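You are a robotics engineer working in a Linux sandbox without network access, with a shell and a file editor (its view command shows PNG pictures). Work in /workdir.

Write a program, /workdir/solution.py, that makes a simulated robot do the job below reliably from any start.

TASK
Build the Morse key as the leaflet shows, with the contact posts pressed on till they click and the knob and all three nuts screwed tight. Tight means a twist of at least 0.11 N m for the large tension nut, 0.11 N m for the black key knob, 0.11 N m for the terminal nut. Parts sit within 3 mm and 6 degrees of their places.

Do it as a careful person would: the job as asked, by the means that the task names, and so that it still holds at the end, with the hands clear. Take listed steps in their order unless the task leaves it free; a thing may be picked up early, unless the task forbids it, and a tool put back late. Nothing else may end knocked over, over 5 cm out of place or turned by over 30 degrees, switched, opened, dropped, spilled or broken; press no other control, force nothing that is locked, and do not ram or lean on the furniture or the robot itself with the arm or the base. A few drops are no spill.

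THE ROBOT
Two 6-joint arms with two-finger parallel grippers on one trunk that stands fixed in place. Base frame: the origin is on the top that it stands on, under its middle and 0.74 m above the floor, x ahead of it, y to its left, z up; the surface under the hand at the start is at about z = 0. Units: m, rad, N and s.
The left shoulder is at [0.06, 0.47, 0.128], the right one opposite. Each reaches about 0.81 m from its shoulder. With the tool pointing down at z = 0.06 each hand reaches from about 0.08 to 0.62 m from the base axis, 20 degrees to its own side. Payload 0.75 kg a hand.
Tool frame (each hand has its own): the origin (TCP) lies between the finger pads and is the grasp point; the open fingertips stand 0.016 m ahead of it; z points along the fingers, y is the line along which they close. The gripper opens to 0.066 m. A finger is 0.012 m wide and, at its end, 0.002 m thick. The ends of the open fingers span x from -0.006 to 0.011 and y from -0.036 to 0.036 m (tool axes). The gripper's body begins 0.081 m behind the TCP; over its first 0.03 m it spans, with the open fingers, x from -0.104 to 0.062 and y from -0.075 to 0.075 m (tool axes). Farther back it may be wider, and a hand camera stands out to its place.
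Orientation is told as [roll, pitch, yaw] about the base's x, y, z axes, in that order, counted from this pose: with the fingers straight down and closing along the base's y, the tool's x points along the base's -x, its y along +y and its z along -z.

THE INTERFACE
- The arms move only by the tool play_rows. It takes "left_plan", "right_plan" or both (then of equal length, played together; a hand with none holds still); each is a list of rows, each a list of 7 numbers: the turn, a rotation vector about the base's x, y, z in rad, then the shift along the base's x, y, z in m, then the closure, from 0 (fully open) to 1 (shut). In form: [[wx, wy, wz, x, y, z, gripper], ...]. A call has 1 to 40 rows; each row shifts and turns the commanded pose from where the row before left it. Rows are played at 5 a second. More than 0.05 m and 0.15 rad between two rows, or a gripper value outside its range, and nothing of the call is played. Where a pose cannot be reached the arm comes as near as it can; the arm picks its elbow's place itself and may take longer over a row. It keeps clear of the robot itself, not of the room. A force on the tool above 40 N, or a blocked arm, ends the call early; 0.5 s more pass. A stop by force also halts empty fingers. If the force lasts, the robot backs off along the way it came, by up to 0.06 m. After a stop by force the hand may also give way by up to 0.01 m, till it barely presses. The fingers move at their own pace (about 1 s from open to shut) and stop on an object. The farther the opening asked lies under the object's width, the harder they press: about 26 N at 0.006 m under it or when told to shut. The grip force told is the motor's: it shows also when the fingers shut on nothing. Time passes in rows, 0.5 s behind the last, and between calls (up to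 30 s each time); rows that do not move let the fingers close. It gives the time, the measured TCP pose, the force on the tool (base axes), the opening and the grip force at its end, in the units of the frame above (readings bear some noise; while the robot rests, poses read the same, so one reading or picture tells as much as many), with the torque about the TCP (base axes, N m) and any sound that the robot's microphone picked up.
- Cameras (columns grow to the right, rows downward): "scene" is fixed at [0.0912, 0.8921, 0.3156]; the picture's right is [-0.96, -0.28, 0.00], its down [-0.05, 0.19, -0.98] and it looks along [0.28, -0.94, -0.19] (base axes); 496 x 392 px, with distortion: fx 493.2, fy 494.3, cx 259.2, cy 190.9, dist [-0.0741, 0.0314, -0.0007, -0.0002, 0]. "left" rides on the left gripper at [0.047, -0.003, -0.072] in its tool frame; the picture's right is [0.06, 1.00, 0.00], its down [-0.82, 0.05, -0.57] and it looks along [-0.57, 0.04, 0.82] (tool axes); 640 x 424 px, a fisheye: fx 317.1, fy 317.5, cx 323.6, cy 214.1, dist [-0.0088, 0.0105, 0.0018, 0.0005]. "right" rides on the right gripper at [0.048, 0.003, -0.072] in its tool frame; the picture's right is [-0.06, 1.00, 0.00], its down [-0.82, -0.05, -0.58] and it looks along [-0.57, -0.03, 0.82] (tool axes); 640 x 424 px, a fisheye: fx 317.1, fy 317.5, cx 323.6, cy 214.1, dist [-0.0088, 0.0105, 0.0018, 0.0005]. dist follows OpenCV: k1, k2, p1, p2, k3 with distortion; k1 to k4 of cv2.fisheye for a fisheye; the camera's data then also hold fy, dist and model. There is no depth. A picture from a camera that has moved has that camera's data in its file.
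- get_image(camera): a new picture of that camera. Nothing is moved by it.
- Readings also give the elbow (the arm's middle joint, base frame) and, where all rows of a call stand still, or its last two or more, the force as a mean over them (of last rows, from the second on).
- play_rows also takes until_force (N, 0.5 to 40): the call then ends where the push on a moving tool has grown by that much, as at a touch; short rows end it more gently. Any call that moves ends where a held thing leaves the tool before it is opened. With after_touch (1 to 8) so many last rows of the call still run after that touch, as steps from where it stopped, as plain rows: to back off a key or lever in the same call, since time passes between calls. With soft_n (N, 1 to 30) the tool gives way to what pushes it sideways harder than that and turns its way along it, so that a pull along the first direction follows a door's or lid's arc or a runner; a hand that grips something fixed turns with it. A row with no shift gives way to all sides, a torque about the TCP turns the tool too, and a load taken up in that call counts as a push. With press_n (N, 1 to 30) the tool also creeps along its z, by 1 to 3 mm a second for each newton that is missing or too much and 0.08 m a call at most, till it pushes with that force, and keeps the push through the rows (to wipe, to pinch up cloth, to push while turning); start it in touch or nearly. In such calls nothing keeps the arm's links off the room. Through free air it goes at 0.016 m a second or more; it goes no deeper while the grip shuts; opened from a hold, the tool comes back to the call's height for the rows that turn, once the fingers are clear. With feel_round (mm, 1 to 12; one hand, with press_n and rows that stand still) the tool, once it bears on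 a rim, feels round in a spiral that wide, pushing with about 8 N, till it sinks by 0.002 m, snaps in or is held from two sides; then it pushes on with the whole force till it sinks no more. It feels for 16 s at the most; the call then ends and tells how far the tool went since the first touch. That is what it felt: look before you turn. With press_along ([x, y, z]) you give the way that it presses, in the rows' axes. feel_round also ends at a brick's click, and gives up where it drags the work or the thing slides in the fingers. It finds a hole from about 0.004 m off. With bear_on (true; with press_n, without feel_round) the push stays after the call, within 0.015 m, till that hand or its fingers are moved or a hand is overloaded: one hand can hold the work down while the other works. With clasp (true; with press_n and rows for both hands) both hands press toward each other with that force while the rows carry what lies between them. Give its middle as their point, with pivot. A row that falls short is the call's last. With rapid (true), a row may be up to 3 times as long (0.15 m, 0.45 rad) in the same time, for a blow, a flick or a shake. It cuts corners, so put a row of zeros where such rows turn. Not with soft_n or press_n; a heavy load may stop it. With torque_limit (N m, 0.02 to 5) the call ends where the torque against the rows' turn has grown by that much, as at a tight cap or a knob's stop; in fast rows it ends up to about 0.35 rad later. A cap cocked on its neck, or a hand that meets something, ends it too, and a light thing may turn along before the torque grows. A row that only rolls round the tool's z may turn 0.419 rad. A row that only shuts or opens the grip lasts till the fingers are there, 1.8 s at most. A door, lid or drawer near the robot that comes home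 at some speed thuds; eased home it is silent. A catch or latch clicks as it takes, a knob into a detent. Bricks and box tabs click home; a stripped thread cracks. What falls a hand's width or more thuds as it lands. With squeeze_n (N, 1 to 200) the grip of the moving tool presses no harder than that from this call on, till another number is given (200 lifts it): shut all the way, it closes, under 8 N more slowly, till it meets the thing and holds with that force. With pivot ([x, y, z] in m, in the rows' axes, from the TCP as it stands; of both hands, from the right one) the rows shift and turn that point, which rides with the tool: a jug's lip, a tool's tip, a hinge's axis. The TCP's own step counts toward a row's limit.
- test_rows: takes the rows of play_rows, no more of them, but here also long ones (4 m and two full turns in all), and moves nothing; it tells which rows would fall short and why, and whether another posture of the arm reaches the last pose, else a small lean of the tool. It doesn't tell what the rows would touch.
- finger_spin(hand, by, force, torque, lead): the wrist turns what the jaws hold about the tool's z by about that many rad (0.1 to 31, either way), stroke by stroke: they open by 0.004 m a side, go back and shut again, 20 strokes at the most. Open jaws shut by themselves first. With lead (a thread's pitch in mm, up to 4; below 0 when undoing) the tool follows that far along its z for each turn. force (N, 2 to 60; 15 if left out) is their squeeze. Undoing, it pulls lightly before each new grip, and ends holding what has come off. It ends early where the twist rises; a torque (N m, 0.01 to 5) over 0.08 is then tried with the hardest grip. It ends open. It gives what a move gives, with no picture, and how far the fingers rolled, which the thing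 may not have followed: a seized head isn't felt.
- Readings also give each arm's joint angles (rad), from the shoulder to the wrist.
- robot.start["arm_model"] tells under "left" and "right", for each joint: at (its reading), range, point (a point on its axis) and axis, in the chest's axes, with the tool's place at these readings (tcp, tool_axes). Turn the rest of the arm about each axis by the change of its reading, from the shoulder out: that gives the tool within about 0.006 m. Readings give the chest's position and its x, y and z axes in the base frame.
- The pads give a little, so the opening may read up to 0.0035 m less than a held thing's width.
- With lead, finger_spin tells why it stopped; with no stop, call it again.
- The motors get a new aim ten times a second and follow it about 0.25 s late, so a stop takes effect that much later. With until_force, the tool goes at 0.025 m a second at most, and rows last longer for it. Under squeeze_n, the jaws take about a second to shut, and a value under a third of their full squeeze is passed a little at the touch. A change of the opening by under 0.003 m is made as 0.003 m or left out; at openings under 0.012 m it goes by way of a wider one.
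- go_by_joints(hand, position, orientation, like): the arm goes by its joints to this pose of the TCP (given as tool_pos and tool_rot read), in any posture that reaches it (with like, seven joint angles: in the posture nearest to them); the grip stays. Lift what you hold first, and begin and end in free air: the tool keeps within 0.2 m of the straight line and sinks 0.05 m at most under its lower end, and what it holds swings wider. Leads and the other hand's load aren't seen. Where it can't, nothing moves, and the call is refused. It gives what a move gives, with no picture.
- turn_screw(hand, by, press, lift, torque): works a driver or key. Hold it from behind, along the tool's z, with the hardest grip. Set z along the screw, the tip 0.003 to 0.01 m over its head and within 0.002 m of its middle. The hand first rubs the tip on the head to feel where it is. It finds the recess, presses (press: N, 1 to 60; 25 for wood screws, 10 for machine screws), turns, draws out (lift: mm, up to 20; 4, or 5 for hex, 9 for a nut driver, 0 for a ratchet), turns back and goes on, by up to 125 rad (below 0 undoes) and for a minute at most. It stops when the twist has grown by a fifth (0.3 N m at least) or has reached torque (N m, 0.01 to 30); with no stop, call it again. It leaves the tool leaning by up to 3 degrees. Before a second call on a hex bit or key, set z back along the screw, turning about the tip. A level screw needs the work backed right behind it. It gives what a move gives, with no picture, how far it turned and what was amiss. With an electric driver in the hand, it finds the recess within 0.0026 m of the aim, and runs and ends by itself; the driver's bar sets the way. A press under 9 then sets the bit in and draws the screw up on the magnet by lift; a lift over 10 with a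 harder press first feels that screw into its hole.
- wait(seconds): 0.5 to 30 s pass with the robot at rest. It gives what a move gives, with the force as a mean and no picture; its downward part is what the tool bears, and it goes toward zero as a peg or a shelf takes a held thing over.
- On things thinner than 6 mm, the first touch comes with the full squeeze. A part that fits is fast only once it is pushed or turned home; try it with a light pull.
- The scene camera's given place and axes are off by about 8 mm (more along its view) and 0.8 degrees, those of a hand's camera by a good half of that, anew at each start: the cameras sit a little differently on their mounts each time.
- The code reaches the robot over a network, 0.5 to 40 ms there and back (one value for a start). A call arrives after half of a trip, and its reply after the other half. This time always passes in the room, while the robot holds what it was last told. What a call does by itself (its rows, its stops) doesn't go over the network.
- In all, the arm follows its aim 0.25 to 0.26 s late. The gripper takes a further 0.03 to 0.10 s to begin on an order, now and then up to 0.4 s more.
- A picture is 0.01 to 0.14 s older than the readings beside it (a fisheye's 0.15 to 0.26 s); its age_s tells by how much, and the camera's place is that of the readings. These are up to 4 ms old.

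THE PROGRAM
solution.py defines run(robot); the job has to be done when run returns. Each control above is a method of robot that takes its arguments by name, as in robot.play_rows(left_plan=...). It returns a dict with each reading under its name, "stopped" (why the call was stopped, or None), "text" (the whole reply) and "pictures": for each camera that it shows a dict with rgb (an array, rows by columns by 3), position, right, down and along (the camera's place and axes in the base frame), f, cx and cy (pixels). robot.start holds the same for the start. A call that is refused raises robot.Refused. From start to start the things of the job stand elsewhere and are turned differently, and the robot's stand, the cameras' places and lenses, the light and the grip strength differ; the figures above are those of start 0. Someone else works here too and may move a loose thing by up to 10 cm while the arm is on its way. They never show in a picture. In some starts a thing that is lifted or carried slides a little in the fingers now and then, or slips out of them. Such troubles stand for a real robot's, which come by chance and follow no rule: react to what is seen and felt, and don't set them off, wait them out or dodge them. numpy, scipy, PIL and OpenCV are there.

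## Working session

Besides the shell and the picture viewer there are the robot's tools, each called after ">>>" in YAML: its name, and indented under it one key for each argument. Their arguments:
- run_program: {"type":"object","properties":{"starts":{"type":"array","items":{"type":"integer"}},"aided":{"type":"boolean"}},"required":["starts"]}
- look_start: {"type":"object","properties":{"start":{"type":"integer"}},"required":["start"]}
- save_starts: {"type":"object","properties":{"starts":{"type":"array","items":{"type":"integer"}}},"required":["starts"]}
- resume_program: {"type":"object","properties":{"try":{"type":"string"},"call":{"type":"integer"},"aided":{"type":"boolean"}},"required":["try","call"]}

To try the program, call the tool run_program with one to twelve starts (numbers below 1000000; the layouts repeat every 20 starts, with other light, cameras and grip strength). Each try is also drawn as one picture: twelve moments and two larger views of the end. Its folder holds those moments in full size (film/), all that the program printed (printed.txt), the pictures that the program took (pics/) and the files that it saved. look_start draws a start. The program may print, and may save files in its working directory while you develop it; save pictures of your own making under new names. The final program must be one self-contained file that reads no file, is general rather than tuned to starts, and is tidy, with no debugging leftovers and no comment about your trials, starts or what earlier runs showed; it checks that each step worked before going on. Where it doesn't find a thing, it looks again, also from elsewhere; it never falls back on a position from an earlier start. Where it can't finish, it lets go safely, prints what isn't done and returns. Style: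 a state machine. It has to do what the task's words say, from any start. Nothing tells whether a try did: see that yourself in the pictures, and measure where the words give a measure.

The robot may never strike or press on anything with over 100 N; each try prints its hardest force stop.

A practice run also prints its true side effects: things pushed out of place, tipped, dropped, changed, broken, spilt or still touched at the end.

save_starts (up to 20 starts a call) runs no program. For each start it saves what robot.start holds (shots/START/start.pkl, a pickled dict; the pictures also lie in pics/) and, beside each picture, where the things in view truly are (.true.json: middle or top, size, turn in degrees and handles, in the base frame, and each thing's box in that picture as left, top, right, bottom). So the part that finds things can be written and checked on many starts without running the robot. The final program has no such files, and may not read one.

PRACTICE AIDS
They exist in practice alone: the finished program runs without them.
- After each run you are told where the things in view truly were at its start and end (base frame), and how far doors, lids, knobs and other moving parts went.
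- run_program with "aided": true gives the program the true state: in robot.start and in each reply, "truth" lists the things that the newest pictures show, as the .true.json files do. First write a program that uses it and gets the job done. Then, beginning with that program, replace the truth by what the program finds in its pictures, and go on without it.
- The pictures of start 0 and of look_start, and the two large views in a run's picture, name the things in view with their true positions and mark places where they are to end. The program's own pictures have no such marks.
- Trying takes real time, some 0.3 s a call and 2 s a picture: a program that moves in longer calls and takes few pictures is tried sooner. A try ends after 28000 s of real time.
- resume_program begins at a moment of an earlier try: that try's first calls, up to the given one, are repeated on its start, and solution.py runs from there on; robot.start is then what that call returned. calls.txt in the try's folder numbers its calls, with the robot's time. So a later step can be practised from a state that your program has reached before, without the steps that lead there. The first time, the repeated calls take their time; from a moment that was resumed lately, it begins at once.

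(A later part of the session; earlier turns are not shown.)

```bash
cd /workdir && cat src/f_hand.py src/g_scene.py
```

```text
# --------------------------------------------------------------------------
# Where the hands truly are: a filter over the arms' errors, fed by pictures of the kit
# --------------------------------------------------------------------------

ROBOT_PLACE, BASE_PLACE = slice(0, 3), slice(3, 6)
OFFSETS, SHIFT, BENDS, TIP, LOCAL = slice(0, 6), slice(6, 9), slice(9, 11), slice(11, 14), slice(14, 20)
LOCAL_SPREAD = np.r_[[0.18 * DEG] * 3, [0.6 * MM] * 3]
ARM_SPREAD = np.r_[np.array([1.0, 1.2, 1.5, 2.0, 2.5, 2.5]) * DEG, [1.5 * MM] * 3, 0.001, 0.004, [MM] * 3, LOCAL_SPREAD]
BASE_SPREAD = np.array([2.5 * MM, 2.5 * MM, 1.5 * DEG])
LOCAL_RANGE = 0.6


class Calibration:
    """The places of robot and base in the board's frame, and each arm's joint offsets, bending, fingertip and local error."""

    def __init__(self):
        self.numbers = np.zeros(6 + 2 * len(ARM_SPREAD))
        self.cover = np.diag(np.square(np.r_[25 * MM, 25 * MM, 3 * DEG, BASE_SPREAD, ARM_SPREAD, ARM_SPREAD]))
        self.own = {"left": 6 + np.arange(20), "right": 26 + np.arange(20)}
        self.seen_at = {"left": np.zeros(6), "right": np.zeros(6)}

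    def robot(self):
        return flat_pose(self.numbers[ROBOT_PLACE])

    def base(self):
        return flat_pose(self.numbers[BASE_PLACE])

    def doubt_base(self):
        """The base stands loose on the board, so any touch may have shifted it."""
        self.cover[BASE_PLACE, BASE_PLACE] += np.diag(BASE_SPREAD ** 2)

    def nearness(self, hand, q):
        return math.exp(-norm(q - self.seen_at[hand.side]) / LOCAL_RANGE)

    def true_angles(self, hand, q):
        own = self.numbers[self.own[hand.side]]
        true = q + own[OFFSETS]
        true[..., 1:3] += own[BENDS] * hand.arm.loads(q)
        return true

    def tool(self, hand, q):
        own = self.numbers[self.own[hand.side]]
        T = self.robot() @ shifted(hand.arm.forward(self.true_angles(hand, q))[0], own[SHIFT]) @ pose(own[TIP])
        return moved(T, own[LOCAL] * self.nearness(hand, q))

    def rough_angles(self, hand, T):
        """The joint readings for one pose or many, leaving the local error aside."""
        own = self.numbers[self.own[hand.side]]
        true = hand.arm.backward(shifted(inverse(self.robot()) @ T @ pose(-own[TIP]), -own[SHIFT]))
        return 2 * true - self.true_angles(hand, true)

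    def angles(self, hand, T):
        """The joint readings at which the tool truly has this pose."""
        local = self.numbers[self.own[hand.side]][LOCAL] * self.nearness(hand, self.rough_angles(hand, T))
        return self.rough_angles(hand, moved(T, -local))

    def expect(self, hand):
        """Carry the local error over to the hand's posture; return how tool and base depend on all numbers."""
        own = self.own[hand.side]
        keep = np.ones(len(self.numbers))
        keep[own[LOCAL]] = share = self.nearness(hand, hand.q)
        self.numbers *= keep
        self.cover *= np.outer(keep, keep)
        self.cover[own[LOCAL], own[LOCAL]] += (1.02 - share ** 2) * LOCAL_SPREAD ** 2
        self.seen_at[hand.side] = hand.q
        R = self.robot()[:3, :3]
        T, J = hand.arm.forward(self.true_angles(hand, hand.q))
        J = np.vstack([R @ J[:3], R @ J[3:]])
        H = np.zeros((9, len(self.numbers)))
        H[3:5, :2], H[:6, 2], H[6:, BASE_PLACE] = np.eye(2), np.r_[Z, np.cross(Z, R @ T[:3, 3])], np.eye(3)
        shifts = np.eye(6)[:, 3:] @ R
        H[:6, own] = np.c_[J, shifts, J[:, 1:3] * hand.arm.loads(hand.q), shifts @ T[:3, :3], np.eye(6)]
        return H

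    def learn(self, H, step, cover):
        """Take in that tool and base lay by step from where they were expected, known to within cover."""
        expected = H @ self.cover @ H.T
        gain = self.cover @ H.T @ np.linalg.inv(expected)
        self.numbers += gain @ step
        self.cover -= gain @ (expected - cover) @ gain.T
        self.cover = (self.cover + self.cover.T) / 2


# --------------------------------------------------------------------------
# A hand: moving it in spite of its joints' friction, and its camera
# --------------------------------------------------------------------------

OPEN = 0.066
ROW_TURN, ROW_ROLL, ROW_SHIFT, MOST_ROWS = 0.145, 0.41, 0.045, 40
JITTER = np.array([1, 2, 2, 1.8, 3, 3]) * 1e-3
JOINT_CHOICES = [np.flatnonzero([n >> j & 1 for j in range(6)]) for n in range(64)]


class Hand:
    def __init__(self, robot, side, calibration):
        self.robot, self.side, self.calibration = robot, side, calibration
        self.arm = Arm(robot.start, side)
        self.slack = np.zeros(6)
        self.closure, self.white = 0.0, None
        self.read(robot.start)
        self.mount = inverse(self.told) @ View(robot.start["pictures"][side]).told

    def read(self, reply):
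        self.reply = reply
        get = lambda name: reply[f"{self.side}_{name}"]
        self.told = pose(get("tool_pos"), Rotation.from_euler("xyz", get("tool_rot")).as_matrix() @ TOOL_DOWN)
        self.gap, self.twist = get("finger_gap"), -np.array(get("torque")) @ self.told[:3, 2]
        coarse = self.arm.angles(get("joint angles"))
        T, J = self.arm.forward(coarse)
        weighted = J.T * np.array([1, 1, 1, 60, 60, 60])
        self.q = coarse + np.linalg.solve(weighted @ J + 0.3 * np.eye(6), weighted @ step_between(T, self.told))

    @property
    def tool(self):
        return self.calibration.tool(self, self.q)

    def angles(self, T):
        return self.calibration.angles(self, T)

    def play(self, aims):
        """Play the rows between successive aims of the joints."""
        poses = [self.arm.forward(aim)[0] for aim in aims]
        rows = []
        for a, b in zip(poses, poses[1:]):
            step = step_between(a, b)
            rolling = norm(np.cross(step[:3], a[:3, 2])) < 1e-6 and norm(step[3:]) < 1e-6
            count = math.ceil(max(norm(step[:3]) / (ROW_ROLL if rolling else ROW_TURN), norm(step[3:]) / ROW_SHIFT, 1e-9))
            rows += [[float(x) for x in step / count] + [self.closure]] * count
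        for first in range(0, len(rows), MOST_ROWS):
            self.read(self.robot.play_rows(**{f"{self.side}_plan": rows[first:first + MOST_ROWS]}))
            if self.reply["stopped"]:
                break

    def drive(self, path, rest=1, take_up=1.0, touching=False):
        """Follow a path of joint readings; a moving joint's aim leads by its friction, an idle one's is centred.

        Where the tool is touching, what it falls short by is kept in mind as a push. Tells whether it ran to the end.
        """
        began = last = self.q
        aims = [last + self.arm.sag(last) + self.slack]
        for q in path:
            slack = take_up * np.clip((q - last) / 3e-4, -1, 1) * self.arm.play(q)
            aims.append(q + self.arm.sag(q) + slack)
            last = q
        self.play(aims + [aims[-1]] * rest)
        self.slack = slack + last - self.q
        if self.reply["stopped"]:
            self.slack = -self.arm.sag(self.q)
        elif not touching:
            play, way = self.arm.play(self.q), np.sign(self.q - began)
            if len(path) > 1:
                way = np.where(way == np.sign(last - path[-2]), way, 0)
            trust = np.clip(np.abs(self.q - began) / JITTER / 4 - 0.2, 0, 0.8) * np.abs(way)
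            self.slack = (1 - trust) * np.clip(self.slack, -play, play) + trust * way * play
        return not self.reply["stopped"]

    def strain(self, tools):
        """How awkward each of these tool poses is for the arm; infinite where it cannot take it."""
        q = self.calibration.rough_angles(self, tools)
        possible = ((q > LOWEST_ANGLES) & (q < HIGHEST_ANGLES)).all(-1) & (self.calibration.true_angles(self, q)[..., 2] > 0.49)
        excess = np.stack([(0.9 - q[..., 2]) / 0.4, (0.7 - q[..., 4]) / 0.35, (q[..., 4] - 1.8) / 0.25,
                           np.abs(q[..., 3]) / 1.6, np.abs(q[..., 5]) / 5])
        return np.where(possible, np.square(excess.clip(0)).sum(0), np.inf)

    def correction(self, goal, point, tolerance):
        """The small joint step toward a pose that least suffers from friction, and the error it is to mend."""
        T = self.tool
        arm = T[:3, :3] @ point
        error = np.r_[step_between(T, goal)[:3], apply(goal, point) - apply(T, point)] / tolerance
        R = self.calibration.robot()[:3, :3]
        J = self.arm.forward(self.calibration.true_angles(self, self.q))[1]
        J = np.vstack([R @ J[:3], R @ J[3:] - skew(arm) @ R @ J[:3]]) / tolerance[:, None]
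        play, best = self.arm.play(self.q), (np.inf, None)
        for joints in JOINT_CHOICES:
            step = np.zeros(6)
            step[joints] = np.linalg.solve(J[:, joints].T @ J[:, joints] + 50 * np.eye(len(joints)), J[:, joints].T @ error)
            doubt = (0.8 * JITTER + 0.08 * np.abs(np.sign(step) * play - self.slack)) * (step != 0)
            cost = np.square(J @ step - error).sum() + np.square(J * doubt).sum()
            if cost < best[0] and (len(joints) or np.abs(error).max() < 1):
                best = (cost, step)
        return best[1], error

    def settle(self, goal, point=(0, 0, 0.012), across=0.5 * MM, height=1.0 * MM, tilt=0.8 * DEG, tries=7):
        """Bring a point that rides with the tool onto its place in the goal pose."""
        tolerance = np.array([tilt, tilt, tilt, across, across, height])
        for _ in range(tries):
            step, error = self.correction(goal, np.array(point), tolerance)
            if np.abs(error).max() < 1:
                return True
            self.drive([self.q + (0.7 if np.abs(error).max() < 3 else 1) * step], take_up=0.9)
        return False

    def line(self, goal, pace=0.02):
        """Joint readings along the straight way to a pose."""
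        start = self.tool
        step = step_between(start, goal)
        count = math.ceil(max(norm(step[3:]) / pace, norm(step[:3]) / (3 * pace), 1e-9))
        return [self.angles(moved(start, step * (k + 1) / count)) for k in range(count)]

    def aim_gap(self, gap):
        self.closure = float(np.clip(1 - gap / OPEN, 0, 1))

    def grip(self, gap):
        self.aim_gap(gap)
        self.play([self.q, self.q])

    def holds(self, kind):
        return self.closure == 1 and -0.0045 < self.gap - kind.width < 0.0025

    def finger_poses(self):
        """The fingers' shapes with their poses in the camera's frame."""
        return [(FINGERS[side], inverse(self.mount) @ pose(Y * side * self.gap / 2)) for side in (-1, 1)]

    def picture(self):
        view = View(self.robot.get_image(camera=self.side)["pictures"][self.side])
        view.camera = self.tool @ self.mount
        view.gap = self.gap
        return view

    def mask_fingers(self, view):
        for shape, local in self.finger_poses():
            for solid in shape.solids:
                outline = cv2.convexHull(np.round(view.pixels(apply(local, solid.edges[:, 0]))).astype(np.int32))
                cv2.fillConvexPoly(view.free, outline, 0)
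        view.free = cv2.erode(view.free, np.ones((5, 5), np.uint8))

    def fit_mount(self, views, spans=(45, 20, 8, 3)):
        """Find the camera's true place on the hand from the fingers' outlines."""
        cases = [(view, FINGERS[side], pose(Y * side * view.gap / 2)) for view in views for side in (-1, 1)]
        points = FINGERS[1].edges[:, 0]
        blade = (np.arange(len(points)) < len(FINGERS[1].solids[0].edges)) & (points[:, 2] > -0.045)
        chosen = blade & ((points[:, 0] < 0) | (points[:, 2] > -0.026))
        place = lambda x: [inverse(moved(self.mount, x)) @ finger for _, _, finger in cases]
        probe = lambda poses, span: [Probes(view, shape, local, span, darker_inside, chosen=chosen)
                                     for (view, shape, _), local in zip(cases, poses)]
        step, _, support = adjust(probe, place, np.zeros(6), np.r_[[0.5 * DEG] * 3, [5 * MM] * 3], spans)
        self.mount = moved(self.mount, step)
        return np.concatenate(support).mean()
# --------------------------------------------------------------------------
# Finding the kit, and the camera's pose from it
# --------------------------------------------------------------------------


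def locate_board(views):
    """The board's x, y and turn in the frame of the cameras' poses, and how well the pictures agree with it."""
    cell, half = 0.005, 130
    axis = (np.arange(2 * half + 1) - half) * cell
    x, y = np.meshgrid(axis, axis, indexing="ij")
    green, dark = np.zeros(x.shape, np.float32), np.zeros(x.shape, np.float32)
    for view in views:
        pixels = view.project(np.stack([x + 0.35, y, np.full(x.shape, 0.015)], -1))
        shown = view.shows(pixels) & (np.abs(x) < 0.25)
        colour = view.sample(view.rgb, pixels) + 4.0
        hue, light = np.log(colour[..., 1] / colour[..., 0]), np.log(colour.mean(-1))
        if shown.sum() > 200:
            green += shown * np.clip((hue - np.mean(np.percentile(hue[shown], (20, 90)))) / 0.08, -1, 1)
            dark += shown * np.clip((np.median(light[shown]) - light) / 0.4, 0, 1)
    best = (-np.inf, None)
    x, y = x[50:-50, 50:-50], y[50:-50, 50:-50]
    for angle in np.arange(-20, 21, 4) * DEG:
        along, across = np.abs(x * math.cos(angle) + y * math.sin(angle)), np.abs(y * math.cos(angle) - x * math.sin(angle))
        on_board = np.maximum(along - BOARD_HALF[0], across - BOARD_HALF[1])
        on_base = np.maximum(along - BASE_HALF[0], across - BASE_HALF[1])
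        edge = np.sign(on_board) * (np.abs(on_board) < 0.04)
        spot = 3.0 * (on_base < 0) - 1.5 * ((on_base > 0) & (on_base < 0.04))
        score = sum(cv2.matchTemplate(image, pattern.astype(np.float32), cv2.TM_CCORR)
                    for image, pattern in ((green, edge), (dark, spot)))
        i, j = np.unravel_index(score.argmax(), score.shape)
        best = max(best, (score[i, j], (0.35 + (i - 50) * cell, (j - 50) * cell, angle)))
    return best[1], best[0] / len(views)


def register(hand, view, screens=()):
    """Measure the poses of hand and base from a picture; screens are shapes that may hide the edges."""
    calibration = hand.calibration
    H = calibration.expect(hand)
    expected, tool, base = H @ calibration.cover @ H.T, hand.tool, calibration.numbers[BASE_PLACE].copy()
    variance = np.diag(expected)
    doubt = math.sqrt(variance[3:8].sum()) / max(0.08, view.camera[2, 3]) + math.sqrt(variance[:3].sum())
    spans = [span for span in (70, 30, 12) if span < 5 * doubt * view.focal[0]] + [6, 3]

    def place(x):
        local = inverse(moved(tool, x[:6]) @ hand.mount)
        return [local] + [local @ flat_pose(base + x[6:])] * 2

    def probe(poses, span):
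        hiding = [(shape, poses[0] @ T) for shape, T in screens]
        return [Probes(view, BOARD, poses[0], span, greener_outside, hiding + [(BASE, poses[1]), (FIXTURES, poses[0])]),
                Probes(view, BASE, poses[1], span, darker_inside, hiding + [(FITTINGS, poses[1])]),
                Probes(view, FITTINGS, poses[1], span, brighter_inside, hiding, np.full(len(FITTINGS.edges), span < 15))]

    step, cover, support = adjust(probe, place, np.zeros(9), expected, spans)
    support = np.concatenate(support)
    sound = len(support) > 20 and support.mean() > 0.4
    if sound:
        calibration.learn(H, step, cover)
    view.camera = hand.tool @ hand.mount
    return sound
```

```bash
cd /workdir && cat src/h_parts.py src/i_room.py
```

```text
# --------------------------------------------------------------------------
# Finding the loose parts
# --------------------------------------------------------------------------

# A tint is (log red/green, log blue/green), counted from the board's. Each colour spans a line between two tints.
PAINT_TINTS = [((-0.05, 0.095), (-0.08, 0.2)), ((0.0, -0.33), (0.2, -0.78)), ((0.55, 0.06), (1.1, 0.15)),
               ((-0.5, -0.17), (-0.95, -0.42)), ((0.29, -0.03), (0.36, -0.05))]
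GROUND_TINTS = [((0, 0), (-0.27, 0.05)), ((0, 0), (0.18, -0.18)), ((-0.14, 0.135), (-0.17, 0.135))]
TINT_STEP = 0.01


def paint_table():
    """For each tint, how surely it is each paint (0 to 255)."""
    tints = (np.indices((256, 256)).transpose(1, 2, 0) - 128) * TINT_STEP
    distances = []
    for a, b in np.array(PAINT_TINTS + GROUND_TINTS):
        share = np.clip((tints - a) @ (b - a) / ((b - a) @ (b - a)), 0, 1)
        distances.append(np.linalg.norm(tints - a - share[..., None] * (b - a), axis=-1))
    own = distances[:len(PAINT_TINTS)]
    others = [np.min(distances[:k] + distances[k + 1:], 0) for k in range(len(own))]
    return np.stack([255 * np.clip(0.5 + (b - a) / (b + a), 0, 1) for a, b in zip(own, others)], -1).astype(np.uint8)


PAINT_TABLE = paint_table()


def tones(rgb):
    """The tint and the log of the brightness."""
    logs = np.log(rgb + np.float32(6))
    return np.stack([logs[..., 0] - logs[..., 1], logs[..., 2] - logs[..., 1], logs.mean(-1)], -1)


def board_tone(view):
    x, y = np.meshgrid(np.linspace(-0.13, 0.13, 40), np.linspace(-0.28, 0.28, 80))
    pixels = view.project(np.stack([x, y, np.full(x.shape, BOARD_TOP)], -1)[(np.abs(x) > 0.1) | (np.abs(y) > 0.075)])
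    pixels = pixels[view.shows(pixels)]
    return np.median(tones(view.sample(view.rgb, pixels)), 0) if len(pixels) > 60 else None


def blot(view, image, shape, T):
    """Clear the pixels that a shape covers."""
    for solid in shape.solids:
        points = apply(inverse(view.camera) @ T, np.vstack([solid.edges[:, 0], solid.corners]))
        pixels = view.pixels(points[points[:, 2] > 0.2 * np.linalg.norm(points, axis=1)])
        if len(pixels) > 2:
            cv2.fillConvexPoly(image, cv2.convexHull(np.round(pixels).astype(np.int32)), 0)


def sort_paints(view, white, known):
    """Give a view its paints, and the pixels that known things leave clear."""
    view.white = white
    tints = (tones(cv2.GaussianBlur(view.rgb.astype(np.float32), (0, 0), 0.8)) - white)[..., :2]
    index = np.clip(np.round(tints / TINT_STEP) + 128, 0, 255).astype(int)
    view.paints = PAINT_TABLE[index[..., 0], index[..., 1]].transpose(2, 0, 1).copy()
    clear = np.ones_like(view.free)
    for shape, T in known:
        blot(view, clear, shape, T)
    view.clear = cv2.erode(clear, np.ones((5, 5), np.uint8)) & view.free


def find_leaflet(views):
    place = lambda x: [inverse(view.camera) @ flat_pose(x) for view in views]
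    probe = lambda poses, span: [Probes(view, LEAFLET, local, span, greener_outside) for view, local in zip(views, poses)]
    found = adjust(probe, place, (BOARD_HALF[0] + 0.035, 0, 0), np.array([0.015, 0.05, 2 * DEG]), (70, 30, 10, 4))[0]
    return flat_pose(found - X * 1.5 * MM)


def find_blobs(views, terrain):
    """The patches of each paint on and around the board, as points two millimetres apart."""
    x, y = np.meshgrid(np.arange(-0.27, 0.24, 2 * MM), np.arange(-0.45, 0.45, 2 * MM), indexing="ij")
    points = np.stack([x, y, 0 * x], -1)
    points[..., 2] = np.minimum(terrain.under(points), BASE_TOP) + 7 * MM
    votes, total = np.zeros((len(PAINT_TINTS),) + x.shape), np.full(x.shape, 0.33 ** -4)
    for view in views:
        pixels = view.project(points)
        weight = view.sample(view.clear, pixels) / np.square(np.square(points - view.camera[:3, 3]).sum(-1))
        votes += [weight * view.sample(paint, pixels) / 255 for paint in view.paints]
        total += weight
    for paint, share in enumerate(votes / total):
        labels, _ = ndimage.label(ndimage.gaussian_filter(share, 0.7) > 0.36)
        for label in np.flatnonzero(np.bincount(labels.ravel())[1:] >= 8) + 1:
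            yield paint, points[labels == label]


def nearest_views(views, centre, reach, count=4):
    around = centre + reach * np.array([0 * X, X, -X, Y, -Y])
    worth = [np.mean(v.sample(v.clear, v.project(around))) ** 2 / norm(centre - v.camera[:3, 3]) for v in views]
    return [views[k] for k in np.argsort(worth)[::-1][:count] if worth[k] >= 0.62 * max(worth)]


WALL, TOP, HOLE = 1, 2, 3


class Patch:
    """One paint round a spot as several views show it, laid flat on a level."""

    def __init__(self, views, paint, centre, half):
        self.views, self.centre, self.cell = views, centre, max(0.6 * MM, half / 85)
        self.middle, self.most = round(half / self.cell), round(0.009 / self.cell)
        offsets = (np.indices((2 * self.middle + 1,) * 2)[::-1].transpose(1, 2, 0) - self.middle) * self.cell
        pixels = [view.project(centre + np.dstack([offsets, 0 * offsets[..., 0]])) for view in views]
        self.clear = np.array([view.sample(view.clear, p) for view, p in zip(views, pixels)], np.float32)
        self.paint = self.clear * np.float32([view.sample(view.paints[paint], p) / 255 for view, p in zip(views, pixels)])
        self.tones = np.array([tones(view.sample(view.rgb, p)) - view.white for view, p in zip(views, pixels)])

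    def draw(self, shape, poses):
        """For each view, what shows where: holes, faces that mirror the sky, and walls that may mirror the ground."""
        images = np.zeros(self.paint.shape, np.uint8)
        for view, T, image in zip(self.views, poses, images):
            eye, own_eye = view.camera[:3, 3], apply(inverse(T), view.camera[:3, 3])

            def fill(points, value):
                rays = apply(T, points) - eye
                cast = (eye + rays * (self.centre[2] - eye[2]) / rays[:, 2:] - self.centre)[:, :2] / self.cell + self.middle
                cv2.fillConvexPoly(image, cv2.convexHull(np.round(cast * 8).astype(np.int32)), value, cv2.LINE_4, 3)

            for solid in sorted(shape.solids, key=lambda s: -norm(s.corners.mean(0) - own_eye)):
                fill(solid.corners, WALL)
                sight = unit(own_eye - solid.spots)
                facing = (sight * solid.normals).sum(1, keepdims=True)
                skyward = np.flatnonzero((facing[:, 0] > 0) & ((2 * facing * solid.normals - sight) @ T[2, :3] > 0.1))
                if len(skyward):
                    fill(np.vstack([solid.faces[k] for k in skyward]), TOP)
            for mouth in shape.rims:
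                if unit(own_eye - mouth[0, 0]) @ mouth[0, 2] > 0.35:
                    fill(mouth[:, 0], HOLE)
        return images

    def best_shift(self, shape, T):
        """How much paint and little else a shape can cover when shifted, and its pose then."""
        most = self.most
        images = self.draw(shape, [T] * len(self.views))[:, most:-most, most:-most]
        gain = sum(cv2.matchTemplate(np.dstack([paint, paint - clear]), np.float32([[0, 0], [1, 0.25], [1, 1], [1, 0]])[image], cv2.TM_CCORR)
                   for paint, clear, image in zip(self.paint, self.clear, images))
        row, column = np.unravel_index(gain.argmax(), gain.shape)
        return gain.max(), shifted(T, np.array([column - most, row - most, 0]) * self.cell)

    def widened(self, masks, by):
        wide = 2 * round(by / self.cell) + 1
        return ndimage.maximum_filter(masks, (1, wide, wide))

    def agreement(self, kind, poses):
        """How well a part's outlines, holes and tone agree with the pictures (about 1 at best)."""
        images = self.draw(kind.shape, poses)
        inside, holes = images > 0, (images == HOLE) & (self.clear > 0)
        lacking = ((self.clear - self.paint) * np.array([0, 0.25, 1, 0])[images]).sum()
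        score = (self.paint * inside).sum() / ((self.paint * self.widened(inside, 5 * MM)).sum() + lacking + 30)
        for light, hole, rim_ in zip(self.tones[..., 2], holes, self.widened(holes, 2 * MM) & inside & ~holes & (self.clear > 0)):
            if min(hole.sum(), rim_.sum()) > 3:
                score += np.clip(np.median(light[rim_]) - np.percentile(light[hole], 35) - 0.2, -0.3, 0.3) * 0.5 / len(images)
        tops = (images == TOP) & (self.paint > 0.5)
        if kind.tone and tops.any():
            score -= 0.02 * np.minimum(np.square((np.median(self.tones[tops], 0)[1:] - kind.tone) / (0.03, 0.3)), 9).sum()
        return score


def resting_poses(kind, centre, direction, levels):
    """The ways in which a part may lie about here, on one of these levels or leaning from one to another."""
    leaning = len(levels) > 1
    if kind is LEVER:
        turns = [about(2, direction + end + d * DEG) @ about(0, roll * DEG)
                 for end in (0, math.pi) for d in (-4, 0, 4) for roll in (0, -30, 30)]
    else:
        tilts = [t for t in (0, 90, 180, 55, 135) if (t <= 90 or not kind.two_way) and (leaning or t % 90 == 0)]
        counts = [1 if kind.round and t % 180 == 0 else 8 if t % 90 else 16 if kind.round else 24 for t in tilts]
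        turns = [about(2, 2 * math.pi * k / n) @ about(1, t * DEG) for t, n in zip(tilts, counts) for k in range(n)]
    underside = kind.shape.solids[0].corners if kind is LEVER else kind.shape.corners
    for R in turns:
        for level in levels:
            yield pose(np.r_[(centre - R @ kind.middle)[:2], level - (underside @ R[2]).min()], R)


def fit_part(views, kind, T, spread, spans=(7, 3)):
    """Fit a part to the edges; each view may be a little off. Returns its pose, its pose for each view, and the edges' support."""
    centred, back = T @ pose(kind.middle), pose(-kind.middle)
    eyes = inverse(np.array([view.camera for view in views]))
    doubts = [0.004 * norm(view.camera[:3, 3] - T[:3, 3]) * (len(views) > 1) + 1e-6 for view in views]
    each = lambda x: shifted(moved(centred, x[:6]) @ back, x[6:].reshape(-1, 3))
    probe = lambda poses, span: [Probes(view, kind.shape, local, span) for view, local in zip(views, poses)]
    step, _, support = adjust(probe, lambda x: eyes @ each(x), np.zeros(6 + 3 * len(views)), np.r_[spread, np.repeat(doubts, 3)], spans)
    support = np.concatenate(support)
    return moved(centred, step[:6]) @ back, each(step), support.sum() / (len(support) + 3)


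FLAT = np.array([0.2 * DEG, 0.2 * DEG, 8 * DEG, 2.5 * MM, 2.5 * MM, 0.15 * MM])
LEANING = np.r_[[8 * DEG] * 3, [2.5 * MM] * 3]


def recognise(views, kind, centre, direction, terrain):
    """The best pose of a part of this kind at a spot, with its score."""
    reach = max(kind.radius, kind.height / 2) + 0.006
    around = centre + np.vstack([circle(share * reach, np.zeros(3)) for share in (0.3, 0.6, 1)])
    levels = set(np.round(terrain.under(around[terrain.under(around) < BASE_TOP + MM] if kind is not LEVER else centre + np.outer(np.linspace(-reach, reach, 40), heading(direction))), 3))
    levels = {level for level in levels if level in (0, 0.01, 0.018, 0.028)} or {BOARD_TOP}
    patch = Patch(nearest_views(views, centre, 0.7 * kind.radius), kind.paint, centre, 0.016 + 1.15 * max(kind.radius, kind.height))
    trials = sorted((patch.best_shift(kind.shape, T) for T in resting_poses(kind, centre, direction, levels)), key=lambda t: -t[0])
    best, tried = (-1.0, trials[0][1]), []
    for gain, T in trials:
        if len(tried) > 6 or gain < 0.6 * trials[0][0] or any(alike(kind, T, other) for other in tried):
            continue
        tried.append(T)
        flat = abs(T[2, 2] - round(T[2, 2])) < 0.01
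        for spread, penalty in [(FLAT, 0)] * int(flat) + [(LEANING, 0.07)] * (len(levels) > 1 or not flat):
            found, poses, support = fit_part(patch.views, kind, T, spread, (12, 6, 3) if kind is LEVER else (7, 3))
            score = patch.agreement(kind, poses) + 0.5 * (support - 0.6) - penalty - terrain.unrest(kind, found)
            if score > best[0]:
                best = (score, found)
    return best


def alike(kind, A, B):
    cosine = A[:3, 2] @ B[:3, 2]
    same_way = max(cosine, -cosine * kind.two_way) > 0.88 and (kind.round or A[:3, 0] @ B[:3, 0] > 0.88)
    return same_way and abs(apply(A, kind.middle)[2] - apply(B, kind.middle)[2]) < 0.005
# --------------------------------------------------------------------------
# Room for the hand: the heights of things, and ways over them
# --------------------------------------------------------------------------

# What to keep clear sideways and upward (mm). Each point of the hand needs one margin and would like the next.
MARGINS = [(1, 0.8), (3, 1.8), (6, 4), (12, 9)]


def grid(xs, ys, zs):
    return np.stack(np.meshgrid(xs, ys, zs), -1).reshape(-1, 3) * MM


def finger_points():
    rows = []
    for back in (0, 3, 7, 12, 18, 25, 33, 42, 52, 62, 72):
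        share = back / 72
        xs = np.linspace(-1.8 - 25.5 * share, 8.3 + 15 * share, 3 if back < 10 else 4)
        rows.append(grid(xs, (7 * share, 1.15 + 29.5 * share), 16 - back))
    return np.vstack(rows + [grid((17, 27), (7, 18, 29), (-39, -49))])


FINGER_POINTS = finger_points()
BODY_POINTS = np.vstack([grid((-32, -2, 28), np.linspace(-75, 75, 9), (-76, -110)), grid((45, 67), (-16, 0, 16), (-70, -95)),
                         grid(np.linspace(-110, -50, 5), (-24, -8, 8, 24), -100), grid(-110, (-24, 0, 24), (-125, -150)),
                         grid((-45, 45), (-45, 0, 45), (-150, -200, -250))])


def hand_points(gap):
    """Points on the hand, and the margin that each needs."""
    side = FINGER_POINTS + Y * gap / 2
    points = np.vstack([side, side * (1, -1, 1), BODY_POINTS])
    return points, np.digitize(-points[:, 2], (-0.006, 0.019))


class Terrain:
    """The heights of things over the table, a millimetre to a cell."""

    CORNER, SIZE = np.array([-0.5, -0.6]), np.array([900, 1200])

    def __init__(self, things, beneath=None):
        self.heights = np.zeros(self.SIZE, np.float32) if beneath is None else beneath.heights.copy()
        for shape, T in things:
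            for solid in shape.solids:
                self._add(solid, T)
        self.padded = np.array([cv2.dilate(self.heights, np.ones((2 * side + 1,) * 2, np.uint8)) + np.float32(up * MM)
                                for side, up in MARGINS])

    def _add(self, solid, T):
        cells = np.array(self.cells(apply(T, solid.corners)))
        (i0, j0), (i1, j1) = cells.min(1), cells.max(1) + 1
        x, y = (np.ogrid[i0:i1, j0:j1][k] * MM + self.CORNER[k] + MM / 2 for k in (0, 1))
        top, bottom = np.inf, -np.inf
        for normal, spot in zip(solid.normals @ T[:3, :3].T, apply(T, solid.spots)):
            slope = normal[2] if abs(normal[2]) > 1e-6 else 1e-6
            level = (normal @ spot - normal[0] * x - normal[1] * y) / slope
            top, bottom = (np.minimum(top, level), bottom) if slope > 0 else (top, np.maximum(bottom, level))
        self.heights[i0:i1, j0:j1] = np.maximum(self.heights[i0:i1, j0:j1], np.where(top >= bottom, top, 0))

    def cells(self, points):
        return tuple(((points[..., k] - self.CORNER[k]) / MM).astype(int).clip(0, self.SIZE[k] - 1) for k in (0, 1))

    def under(self, points):
        return self.heights[self.cells(points)].astype(float)

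    def depths(self, poses, points, margins):
        """How deep each point reaches into its margin, for each pose."""
        world = points @ np.swapaxes(poses[:, :3, :3], 1, 2) + poses[:, None, :3, 3]
        return self.padded[(margins,) + self.cells(world)] - world[..., 2]

    def crowding(self, poses, points, margins):
        """A cost for each pose: small where wished margins are missing, large where needed ones are."""
        needed, wished = self.depths(poses, points, margins).max(1), self.depths(poses, points, margins + 1)
        lacking = sum(np.clip(wished[:, margins == k].max(1) / (2 * MM), 0, 1) for k in set(margins))
        return lacking + (needed > 0) * (15 + needed / MM)

    def unrest(self, kind, T):
        """A penalty for a part that floats or sinks in."""
        points = apply(T, kind.points)
        under = np.array([self.under(points + 1.5 * MM * way) for way in (X, -X, Y, -Y)])
        floating, sunk = (points[:, 2] - under.max(0)).min(), (under.min(0) - points[:, 2]).max()
        return np.clip(25 * (max(floating, sunk) - MM), 0, 0.2)


def travel(hand, goal, terrain, load=np.zeros((0, 3))):
    """Move to a pose by the shortest of a few ways that keeps hand and load clear; tells whether it arrived."""
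    def angles(T, height):
        return np.clip(hand.angles(shifted(T, Z * max(0, height - T[2, 3]))), LOWEST_ANGLES - 0.1, HIGHEST_ANGLES + 0.1)

    points = np.vstack([hand_points(max(hand.gap, OPEN * (1 - hand.closure)))[0], load])
    best = (np.inf, None)
    for height in (0, 0.06, 0.085, 0.11, 0.135, 0.17, 0.21):
        stops = [hand.q, angles(hand.tool, height) if height > hand.tool[2, 3] else hand.q, angles(goal, height), angles(goal, 0)]
        path, cost = [], 0.0
        for a, b in zip(stops, stops[1:]):
            if norm(b - a) < 1e-6:
                continue
            fine = np.linspace(a, b, int(np.abs(b - a)[:5].sum() / 0.04 + abs(b - a)[5] / 0.2) + 3)
            poses = np.array([hand.calibration.tool(hand, q) for q in fine])
            steps = np.array([step_between(A, B) for A, B in zip(poses, poses[1:])])
            rows = np.r_[0, np.maximum(np.linalg.norm(steps[:, :3], axis=1) / 0.13, np.linalg.norm(steps[:, 3:], axis=1) / 0.036).cumsum()]
            path += [a + (b - a) * share for share in np.interp(np.linspace(0, rows[-1], math.ceil(rows[-1]) + 1)[1:], rows, np.linspace(0, 1, len(rows)))]
            depths = [terrain.depths(poses, points, np.full(len(points), k)).max(1)[1:] > 0 for k in (1, 3)]
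            cost += (1 + 2000 * depths[0] + 60 * depths[1]) @ np.diff(rows)
        best = min(best, (cost, path), key=lambda option: option[0])
        if cost < 1.01 * len(path):
            break
    path = best[1]
    if path:
        before = path[-2] if len(path) > 1 else hand.q
        hand.drive(path[:-1] + [0.3 * before + 0.7 * path[-1], path[-1]], rest=2)
    return norm(hand.tool[:3, 3] - goal[:3, 3]) < 0.02
```

```bash
cd /workdir && cat src/j_plan.py src/k_bench.py dev/lib.py dev/plans.py dev/views.py
```

```text
# --------------------------------------------------------------------------
# Planning: how to take a part, and whether it can go straight to its place
# --------------------------------------------------------------------------

FIT, STAND, LAY = range(3)
ONE_MORE_PASS = 7.0
WIDE, NARROW = 0.011, 0.007


def spins(count, axis=2):
    return pose(R=about(axis, np.arange(count) * 2 * math.pi / count))


def hold_at(point, lean, yaw=0.0, depth=3.5):
    """The tool's pose in a part's frame, with the pads round a point of it and the tips so far (mm) past it."""
    return pose(point, tool_axes(yaw, lean)) @ pose(-np.array([1.5 + 1.7 * abs(math.sin(lean)), 0, 16 - depth]) * MM)


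def holds(kind):
    """All ways to hold a part, with their leans and costs."""
    found = []
    along = [(x * MM, yaw) for x in (-3, -8, 2, -14, 7) for yaw in (0, math.pi)] if kind is LEVER else [(0, 0)]
    for lean in np.r_[np.arange(-180, 180, 6), -3, 3] * DEG:
        for (x, yaw), (rank, height) in itertools.product(along, enumerate(kind.heights)):
            for depth, extra in [(3.5, 0), (1.5, 2)][:1 + int(abs(math.sin(lean)) > 0.5)]:
                cost = 0.6 * rank + extra + (x / 0.01) ** 2 + min(1, (lean / (12 * DEG)) ** 2)
                found.append((hold_at((x, 0, height), lean, yaw, depth), lean, cost))
    return [np.array(column) for column in zip(*found)]


def same_poses(kind, T):
    """The poses that put a part's shape just where T does."""
    if not kind.round:
        return T @ spins(1 if kind is LEVER else 2)
    if abs(T[2, 2]) < 0.99:
        T = T @ pose(R=about(2, math.atan2(T[2, 1], T[2, 0])))
    poses = T @ spins(36)
    return np.concatenate([poses, poses @ pose(Z * kind.height, about(0, math.pi))]) if kind.two_way else poses


def backed_off(tool, by):
    """The tool drawn back as nearly upward as it can go while the fingers slide past what lies between them."""
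    closing = tool[..., :3, 1]
    return shifted(tool, by * unit(Z - closing * closing[..., 2:]))


Move = collections.namedtuple("Move", "cost hand part hold gap goal purpose")


class Planner:
    """Chooses one pass for a part: onto its seat, or to a free spot, standing or lying, from where it gets on better."""

    def __init__(self, hands, terrain, kind, seat, rise):
        self.hands, self.terrain, self.kind, self.rise = hands, terrain, kind, rise
        self.holds, self.leans, self.hold_costs = holds(kind)
        self.seats = same_poses(kind, seat)[:36]
        self.seat_costs = {hand: np.array([self.seat_cost(hand, hold) if abs(lean) <= kind.most_lean + 1e-6 else np.full(len(self.seats), np.inf)
                                           for hold, lean in zip(self.holds, self.leans)]) for hand in hands}

    def cost(self, hand, tools, gap, bias=0.0, most=400):
        """What speaks against each tool pose; only the most promising are tried for room."""
        cost = np.where(tools[..., 2, 2] < -0.5, bias + np.square(tools[..., 2, 1] / 0.25), np.inf)
        hopeful = np.isfinite(cost) & (np.abs(tools[..., 2, 1]) < 0.55)
        cost[~hopeful] = np.inf
        cost[hopeful] += hand.strain(tools[hopeful])
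        flat = cost.reshape(-1)
        order = np.argsort(flat)[:np.isfinite(flat).sum()]
        flat[order[most:]] = np.inf
        for some in np.array_split(order[:most], 1 + min(most, len(order)) // 400):
            flat[some] += self.terrain.crowding(tools.reshape(-1, 4, 4)[some], *hand_points(self.kind.width + gap))
        return cost

    def seat_cost(self, hand, hold):
        tools = self.seats @ hold
        return self.cost(hand, tools, NARROW, hand.strain(shifted(tools, Z * (self.rise + 0.004))) / 2)

    def free_spots(self, turns, near):
        """Poses of the part, turned in these ways, on bare stretches of the board; those far from near cost more."""
        places = grid(np.arange(-112, 113, 28), np.arange(-270, 271, 30), 0)
        lowest = (self.kind.shape.corners @ turns[:, 2, :3].T).min(0)
        poses = shifted(turns, places[:, None] - turns[:, :3, :3] @ self.kind.middle * (1, 1, 0) + Z * (BOARD_TOP - lowest)[:, None]).reshape(-1, 4, 4)
        points = self.kind.points[::3] @ np.swapaxes(poses[:, :3, :3], 1, 2) + poses[:, None, :3, 3]
        bare = (self.terrain.padded[3][self.terrain.cells(points)] < BOARD_TOP + (MARGINS[3][1] + 0.1) * MM).all(1)
        poses = poses[bare & (np.abs(points[..., :2]) < BOARD_HALF - 0.012).all((1, 2))]
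        return poses, 4 * (np.linalg.norm(poses[:, :2, 3] - near[:2], axis=1) + np.linalg.norm(poses[:, :2, 3], axis=1))

    def onward_cost(self, poses, leans, hand_costs):
        """The cost of taking the part again from each of these poses with one of these leans."""
        again = np.array([hold_at(self.kind.middle * (1, 1, 0) + Z * self.kind.heights[0], lean, yaw) for lean, yaw in leans])
        return np.min([self.cost(hand, poses[:, None] @ again, WIDE, extra, 4000).min(1) for hand, extra in hand_costs.items()], 0)

    def goals(self, near):
        """For standing and for lying: the poses to choose from, and what is still to come from each."""
        kind = self.kind
        fitting = {hand: (costs.min(1) + self.hold_costs).min() for hand, costs in self.seat_costs.items()}
        poses, costs = self.free_spots(spins(1 if kind.round else 12), near)
        costs += ONE_MORE_PASS + self.onward_cost(poses, [(0, k * math.pi / 4) for k in range(0, 8, 1 if kind.round else 4)], fitting)
        if kind.round:
            poses, costs = (poses[:, None] @ spins(18)).reshape(-1, 4, 4), np.repeat(costs, 18)
        goals = {STAND: (poses, costs)}
        if kind not in (LEVER, PLATE):
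            poses, costs = self.free_spots(spins(12) @ pose(R=about(1, math.pi / 2)), near)
            standing = {hand: min(cost, min(fitting.values()) + 2) for hand, cost in fitting.items()}
            costs += 2 * ONE_MORE_PASS + 2 + self.onward_cost(poses, [(-38 * DEG, math.pi), (52 * DEG, 0)], standing)
            goals[LAY] = (np.concatenate([poses, poses @ spins(2)[1]]), np.tile(costs, 2))
        return goals

    def plan(self, T, whim):
        """The best pass for the part at pose T; whim(shape) stirs the costs after passes that failed."""
        best, goals = Move(np.inf, *[None] * 6), None
        parts = same_poses(self.kind, T)
        tools = parts[:, None] @ self.holds
        takes = []
        for hand, (gap, extra) in itertools.product(self.hands, [(WIDE, 0), (NARROW, 1)]):
            costs = self.cost(hand, tools, gap, self.hold_costs + extra + whim(tools.shape[:2]), 4000)
            takes += [(costs[i, k], hand, i, k, gap) for k, i in enumerate(costs.argmin(0)) if np.isfinite(costs[i, k])]
        takes.sort(key=lambda take: take[0])
        for cost, hand, i, k, gap in takes:
            costs = cost + self.seat_costs[hand][k]
            if costs.min() < best.cost:
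                best = Move(costs.min(), hand, parts[i], self.holds[k], gap, self.seats[costs.argmin()], FIT)
        least, tried = min(costs.min() for costs in self.seat_costs.values()) + ONE_MORE_PASS, set()
        for cost, hand, i, k, gap in takes:
            if cost + least < best.cost and (hand, k) not in tried:
                tried.add((hand, k))
                goals = goals or self.goals(T[:3, 3])
                for purpose, (poses, onward) in goals.items():
                    for drop, extra in ((0.5 * MM, 0), (2.5 * MM, 1.5)):
                        bias = np.where(cost + extra + onward < best.cost, cost + extra + onward, np.inf)
                        costs = self.cost(hand, shifted(poses @ self.holds[k], Z * drop), NARROW, bias, 150)
                        if len(costs) and costs.min() < best.cost:
                            best = Move(costs.min(), hand, parts[i], self.holds[k], gap, shifted(poses[costs.argmin()], Z * drop), purpose)
        return best


def outlook(hands, terrain, centre, wish, distance):
    """A hand, and a pose from which its camera sees a point as nearly as may be from the wished direction."""
    turns = np.array([about(2, yaw) @ about(0, side * DEG) @ tool_axes(0, lean * DEG) for yaw in np.arange(18) * math.pi / 9
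                      for side in (0, -20, 20) for lean in (-30, -15, 0, 12, 24, 36)])
    tools = pose(centre, turns) @ pose(-Z * distance)
    options = []
    for hand in hands:
        eye = hand.mount[:3, 3] - Z * distance
        sight = Z * distance + np.outer(np.linspace(0.3, 0.9, 12), eye)
        points, margins = hand_points(OPEN)
        cost = (hand.strain(tools) + 6 * (1 - turns @ unit(eye) @ unit(wish)) + np.square(turns[:, 2, 1] / 0.5)
                + terrain.crowding(tools, np.vstack([points, sight]), np.full(len(points) + len(sight), 2))
                + 0.08 * np.abs(hand.calibration.rough_angles(hand, tools) - hand.q).sum(1))
        options.append((cost.min(), hand, tools[cost.argmin()]))
    return min(options, key=lambda option: option[0])[1:]
# --------------------------------------------------------------------------
# What is known about the things on the table
# --------------------------------------------------------------------------

LEAST_SCORE = 0.3


class Spot:
    """Something loose on the table, with its best pose and score as each kind of part of its paint."""

    def __init__(self, paint, centre, direction):
        self.paint, self.centre, self.direction = paint, centre, direction
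        self.fits, self.kind, self.inspected = {}, None, False

    @property
    def pose(self):
        return self.fits[self.kind][1]

    def judge(self, views, kinds, terrain):
        self.fits = {kind: recognise(views, kind, self.centre, self.direction, terrain) for kind in kinds if kind.paint == self.paint}
        self.kind = max(self.fits, key=lambda kind: self.fits[kind][0], default=None)
        return self.kind is not None and self.fits[self.kind][0] > LEAST_SCORE

    @classmethod
    def of_blob(cls, paint, points):
        way = np.linalg.eigh(np.cov(points[:, :2].T))[1][:, 1]
        return cls(paint, points.mean(0), math.atan2(way[1], way[0]))

    @classmethod
    def of_part(cls, kind, T):
        way = T[:3, 2] if kind.round else T[:3, 0]
        spot = cls(kind.paint, apply(T, kind.middle), math.atan2(way[1], way[0]))
        spot.fits, spot.kind = {kind: (1.0, T)}, kind
        return spot


class Bench:
    def __init__(self, calibration):
        self.calibration = calibration
        self.leaflet = flat_pose((BOARD_HALF[0] + 0.02, 0, 0))
        self.spots, self.fitted, self.clutter = [], [], []
        self.room = None

    def furnish(self):
        still = np.eye(4)
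        self.room = Terrain([(BOARD, still), (FIXTURES, still), (LABELS, still), (LEAFLET, self.leaflet),
                             (TRUNK, self.calibration.robot())] + [(shape, still) for shape in self.clutter])

    def mounted(self):
        """The shapes of the fitted parts, with their poses."""
        return [(kind.shape, self.calibration.base() @ T) for kind, T in self.fitted]

    def key(self):
        return [(BASE, self.calibration.base()), (FITTINGS, self.calibration.base())] + self.mounted()

    def ground(self):
        return Terrain(self.key()[:1], self.room)

    def terrain(self, without=None):
        return Terrain(self.key() + [(s.kind.shape, s.pose) for s in self.spots if s is not without], self.room)

    def seat(self, step):
        lever = [T for kind, T in self.fitted if kind is LEVER and step.on_lever]
        return self.calibration.base() @ (lever[0] if lever else np.eye(4)) @ step.place

    def look(self, hand, screens=()):
        """A new picture, with the camera's pose measured from it."""
        view = hand.picture()
        hand.mask_fingers(view)
        register(hand, view, self.mounted() + list(screens))
        self.paint(hand, view)
        return view

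    def paint(self, hand, view):
        white = board_tone(view)
        hand.white = hand.white if white is None else white
        sort_paints(view, hand.white, [(LEAFLET, self.leaflet), (LABELS, np.eye(4))] + self.key())

    def take_stock(self, views, kinds):
        """Find all loose parts of these kinds; large things of a part's paint are kept as clutter."""
        self.spots, self.clutter = [], []
        self.furnish()
        ground = self.ground()
        for paint, points in sorted(find_blobs(views, ground), key=lambda blob: -len(blob[1])):
            spot = Spot.of_blob(paint, points)
            if len(points) > 800:
                outline = cv2.convexHull(np.float32(points[:, :2] / MM))[:, 0]
                if paint != GREY:
                    self.clutter.append(Shape([Solid(np.insert(outline, 2, 0, 1), np.insert(outline, 2, 70, 1), 50)]))
            elif not self.on_lever(spot) and spot.judge(views, kinds, ground):
                self.spots.append(spot)
        self.furnish()

    def on_lever(self, spot):
        """Whether a spot is only the loose lever's axle or stud."""
        steel = grid(LEVER_AXLE, (-12, 12), 5).tolist() + [np.array([LEVER_STUD, 0, 15]) * MM]
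        return any(np.linalg.norm((apply(s.pose, steel) - spot.centre)[:, :2], axis=1).min() < 0.009
                   for s in self.spots if s.kind is LEVER)

    def assign(self, kinds):
        """Share the spots out among the parts still wanted; returns the spots of each part or None."""
        scores = np.array([[max(LEAST_SCORE, s.fits.get(kind, (0,))[0]) for s in self.spots] for kind in kinds]).reshape(len(kinds), -1)
        found = [None] * len(kinds)
        for k, i in zip(*linear_sum_assignment(scores, maximize=True)):
            if scores[k, i] > LEAST_SCORE:
                found[k], self.spots[i].kind = self.spots[i], kinds[k]
        return found
"""Loads all src modules into one namespace (as the built solution has them)."""
import glob,os
os.environ.setdefault('OPENBLAS_NUM_THREADS','1')
for _f in sorted(glob.glob('/workdir/src/*.py')):
    exec(compile(open(_f).read(),_f,'exec'),globals())
import os
np.set_printoptions(precision=2,suppress=True,linewidth=200)
def draw(view,items,scale=2,crop=None,rot=False):
    """items: (shape, pose in camera frame[, colour])"""
    im=cv2.resize(view.rgb,None,fx=scale,fy=scale,interpolation=cv2.INTER_CUBIC)
    for it in items:
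        sh,L=it[:2]; col=it[2] if len(it)>2 else (255,0,255)
        idx=sh.seen_from(inverse(L)[:3,3]); uv=view.pixels(apply(L,sh.edges[idx,0]))
        for u in uv[view.shows(uv)]:
            cv2.circle(im,tuple(np.round(((u+0.5)*scale-0.5)*8).astype(int)),7,col,-1,cv2.LINE_AA,3)
    if crop is not None:
        c,w=crop; im=cv2.getRectSubPix(im,(int(2*w*scale),)*2,tuple(float(x) for x in (np.array(c)+0.5)*scale))
    return im[::-1,::-1].copy() if rot else im
def look_at(view,c,half,n,up=Z,T=None):
    """pinhole crop centred on world point c; half-width in m at that point"""
    T=view.camera if T is None else T
    d=unit(c-T[:3,3]); r=unit(np.cross(d,up+1e-3*T[:3,1])); dn=np.cross(d,r)
    u,w=np.meshgrid(np.linspace(-half,half,n),np.linspace(-half,half,n))
    pts=c+u[...,None]*r+w[...,None]*dn
    im=cv2.remap(view.rgb,view.pixels(apply(inverse(T),pts)).astype(np.float32),None,cv2.INTER_CUBIC)
    def proj(P):
        q=P-T[:3,3]; s=norm(c-T[:3,3])/(q@d)
        return np.stack([q@r*s,q@dn*s],-1)/half*(n-1)/2+(n-1)/2
    return im,proj
def bright(im): return np.clip((im/255.)**.8*290,0,255).astype(np.uint8)
import sys; sys.path.insert(0,'/workdir/dev')
from views import *
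import views as VW, time
from devlib import load
class H0(Hand):
    pass
def setup(r):
    V=views(r); cal=Calibration(); cal.numbers[:3]=V[-1].robot[0,3],V[-1].robot[1,3],math.atan2(V[-1].robot[1,0],V[-1].robot[0,0])
    f=open('/workdir/runs/%s/log.pkl'%r,'rb'); e=pickle.load(f); e=e[0] if isinstance(e,list) else e
    for p in e['r']['pictures'].values(): p['rgb']=cv2.imdecode(np.frombuffer(p['rgb'],np.uint8),cv2.IMREAD_COLOR)
    hands={s:Hand(Fake(e['r']),s,cal) for s in('left','right')}; b=Bench(cal); b.leaflet=find_leaflet(V[:14])
    for v in V: b.paint(hands[v.side],v)
    b.take_stock(V,KINDS); return V,b,list(hands.values())
def truths(V):
    out=[]
    for v in V:
        for t in v.truth:
            if t['name'] in [k.name for k in KINDS]:
                out=[o for o in out if not(o['name']==t['name'] and (norm(o['centre']-t['centre'])<.005 or t['name'] not in('contact post','terminal nut')))]+[t]
    return out
def describe(m):
    if m.hand is None: return 'NONE'
    G=m.part@m.hold; D=m.goal@m.hold; ln=lambda T:math.degrees(math.atan2(-T[2,0],-T[2,2]))
    return '%s%s %.1f(%d,%d>%d%s)'%(m.hand.side[0].upper(),['fit','stand','lay'][m.purpose],m.cost,math.degrees(math.asin(G[2,1])),ln(G),ln(D),'n' if m.gap==NARROW else '')+('' if m.purpose==FIT else '@%d,%d'%tuple(m.goal[:2,3]*1e3))
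if __name__=='__main__':
  for r in sys.argv[1:]:
    t0=time.time(); V,b,hands=setup(r if '_' in r else '019_start'+r); TR=truths(V); t1=time.time()
    found=b.assign([s.kind for s in STEPS]); print(r,len(b.spots),'spots',len(b.clutter),'%.1f s'%(t1-t0))
    for step,spot in zip(STEPS,found):
        k=step.kind
        if spot is None: print('   MISSING',k.name); b.fitted.append((k,b.seat(step))); continue
        near=min(TR,key=lambda t:norm((t['centre']-spot.centre)[:2])); e=(apply(spot.pose,Z*k.height/2)-near['centre'])*1e3; tl=angle_between(spot.pose[:3,2],Z)/DEG; tt=near['tilt']
        if k.two_way: tl,tt=min(tl,180-tl),min(tt,180-tt)
        note='' if k.name==near['name'] and norm(e)<3.5 and abs(tl-tt)<9 else ' BAD %s %s tilt %d/%d'%(near['name'],e.round(1),tl,tt)
        ter=b.terrain(spot); pl=Planner(hands,ter,k,b.seat(step),step.rise); T=spot.pose; txt=[]; worst=0
        for n in range(5):
            m=pl.plan(T,np.zeros); txt.append(describe(m))
            if m.hand is None or m.purpose==FIT: break
            T=m.goal.copy(); T[2,3]-=(apply(T,k.shape.corners)[:,2].min()-.01)
        if note or len(txt)>1 or m.cost>5: print('   %-8s'%k.name.split()[-1],(spot.centre[:2]*1e3).round(),'t%d'%tl,' '.join(txt),note)
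        b.spots.remove(spot); b.fitted.append((k,b.seat(step)))
    print('   %.1f s'%(time.time()-t1))
"""Registered views from a run's log, cached."""
from lib import *
from devlib import load
import pickle
class Fake:
    def __init__(s,start): s.start=start
def build(run):
    L=load('/workdir/runs/'+run); rb=Fake(L[0]['r']); cal=Calibration(); H={h:Hand(rb,h,cal) for h in('left','right')}
    truth={}; 
    for e in L:
        for t in e['r'].get('truth',[]):
            if 'board' in t['name']: kit=np.array([*t['centre'][:2],0])
    cal.numbers[:2]=-kit[:2]; last=L[0]['r']; out=[]
    for e in L[1:]:
        if e['name']!='get_image': last=e['r']; continue
        side=e['kw']['camera']; h=H[side]; h.read(last); v=View(e['r']['pictures'][side]); v.gap,v.q,v.side,v.truth,v.told_tool=h.gap,h.q,side,e['r'].get('truth',[]),h.told; out.append(v)
    for side,h in H.items():
        mine=[v for v in out if v.side==side][:7]
        if mine: h.fit_mount(mine[:1]); h.fit_mount(mine,(12,6,3))
    for rep in range(2):
        for v in out:
            h=H[v.side]; h.q,h.gap=v.q,v.gap; v.camera=h.tool@h.mount
            if rep==0: h.mask_fingers(v)
            v.ok=register(h,v); v.tool=h.tool; v.mount=h.mount; v.base=cal.base(); v.robot=cal.robot(); v.arm=h.arm
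    for v in out:
        v.truth=[dict(t,centre=np.array(t['centre'])-kit) for t in v.truth]
    return out
def views(run):
    fn='/workdir/tmp/views_%s.pkl'%run
    if not os.path.exists(fn): pickle.dump([v.__dict__ for v in build(run)],open(fn,'wb'))
    out=[]
    for d in pickle.load(open(fn,'rb')):
        v=View.__new__(View); v.__dict__.update(d); out.append(v)
    return out
SURVEYS=['019_start%d'%s for s in(0,1,4,5,6,8,10,11,12,14,18,19)]
CLOSE=['005_start%d'%s for s in(2,3,4,8,12,18)]
def ortho(V,z,x0,x1,y0,y1,cell):
    x,y=np.meshgrid(np.arange(x1,x0,-cell),np.arange(y1,y0,-cell),indexing='ij'); P=np.stack([x,y,0*x+z],-1)*MM; best=np.full(x.shape,9.); out=np.zeros(x.shape+(3,),np.uint8)
    for v in V:
        px=v.project(P); d=np.linalg.norm(P[...,:2]-v.camera[:2,3],axis=-1)+.3*v.camera[2,3]; use=v.shows(px)&(d<best); out[use]=v.sample(v.rgb,px)[use]; best[use]=d[use]
    return out
```

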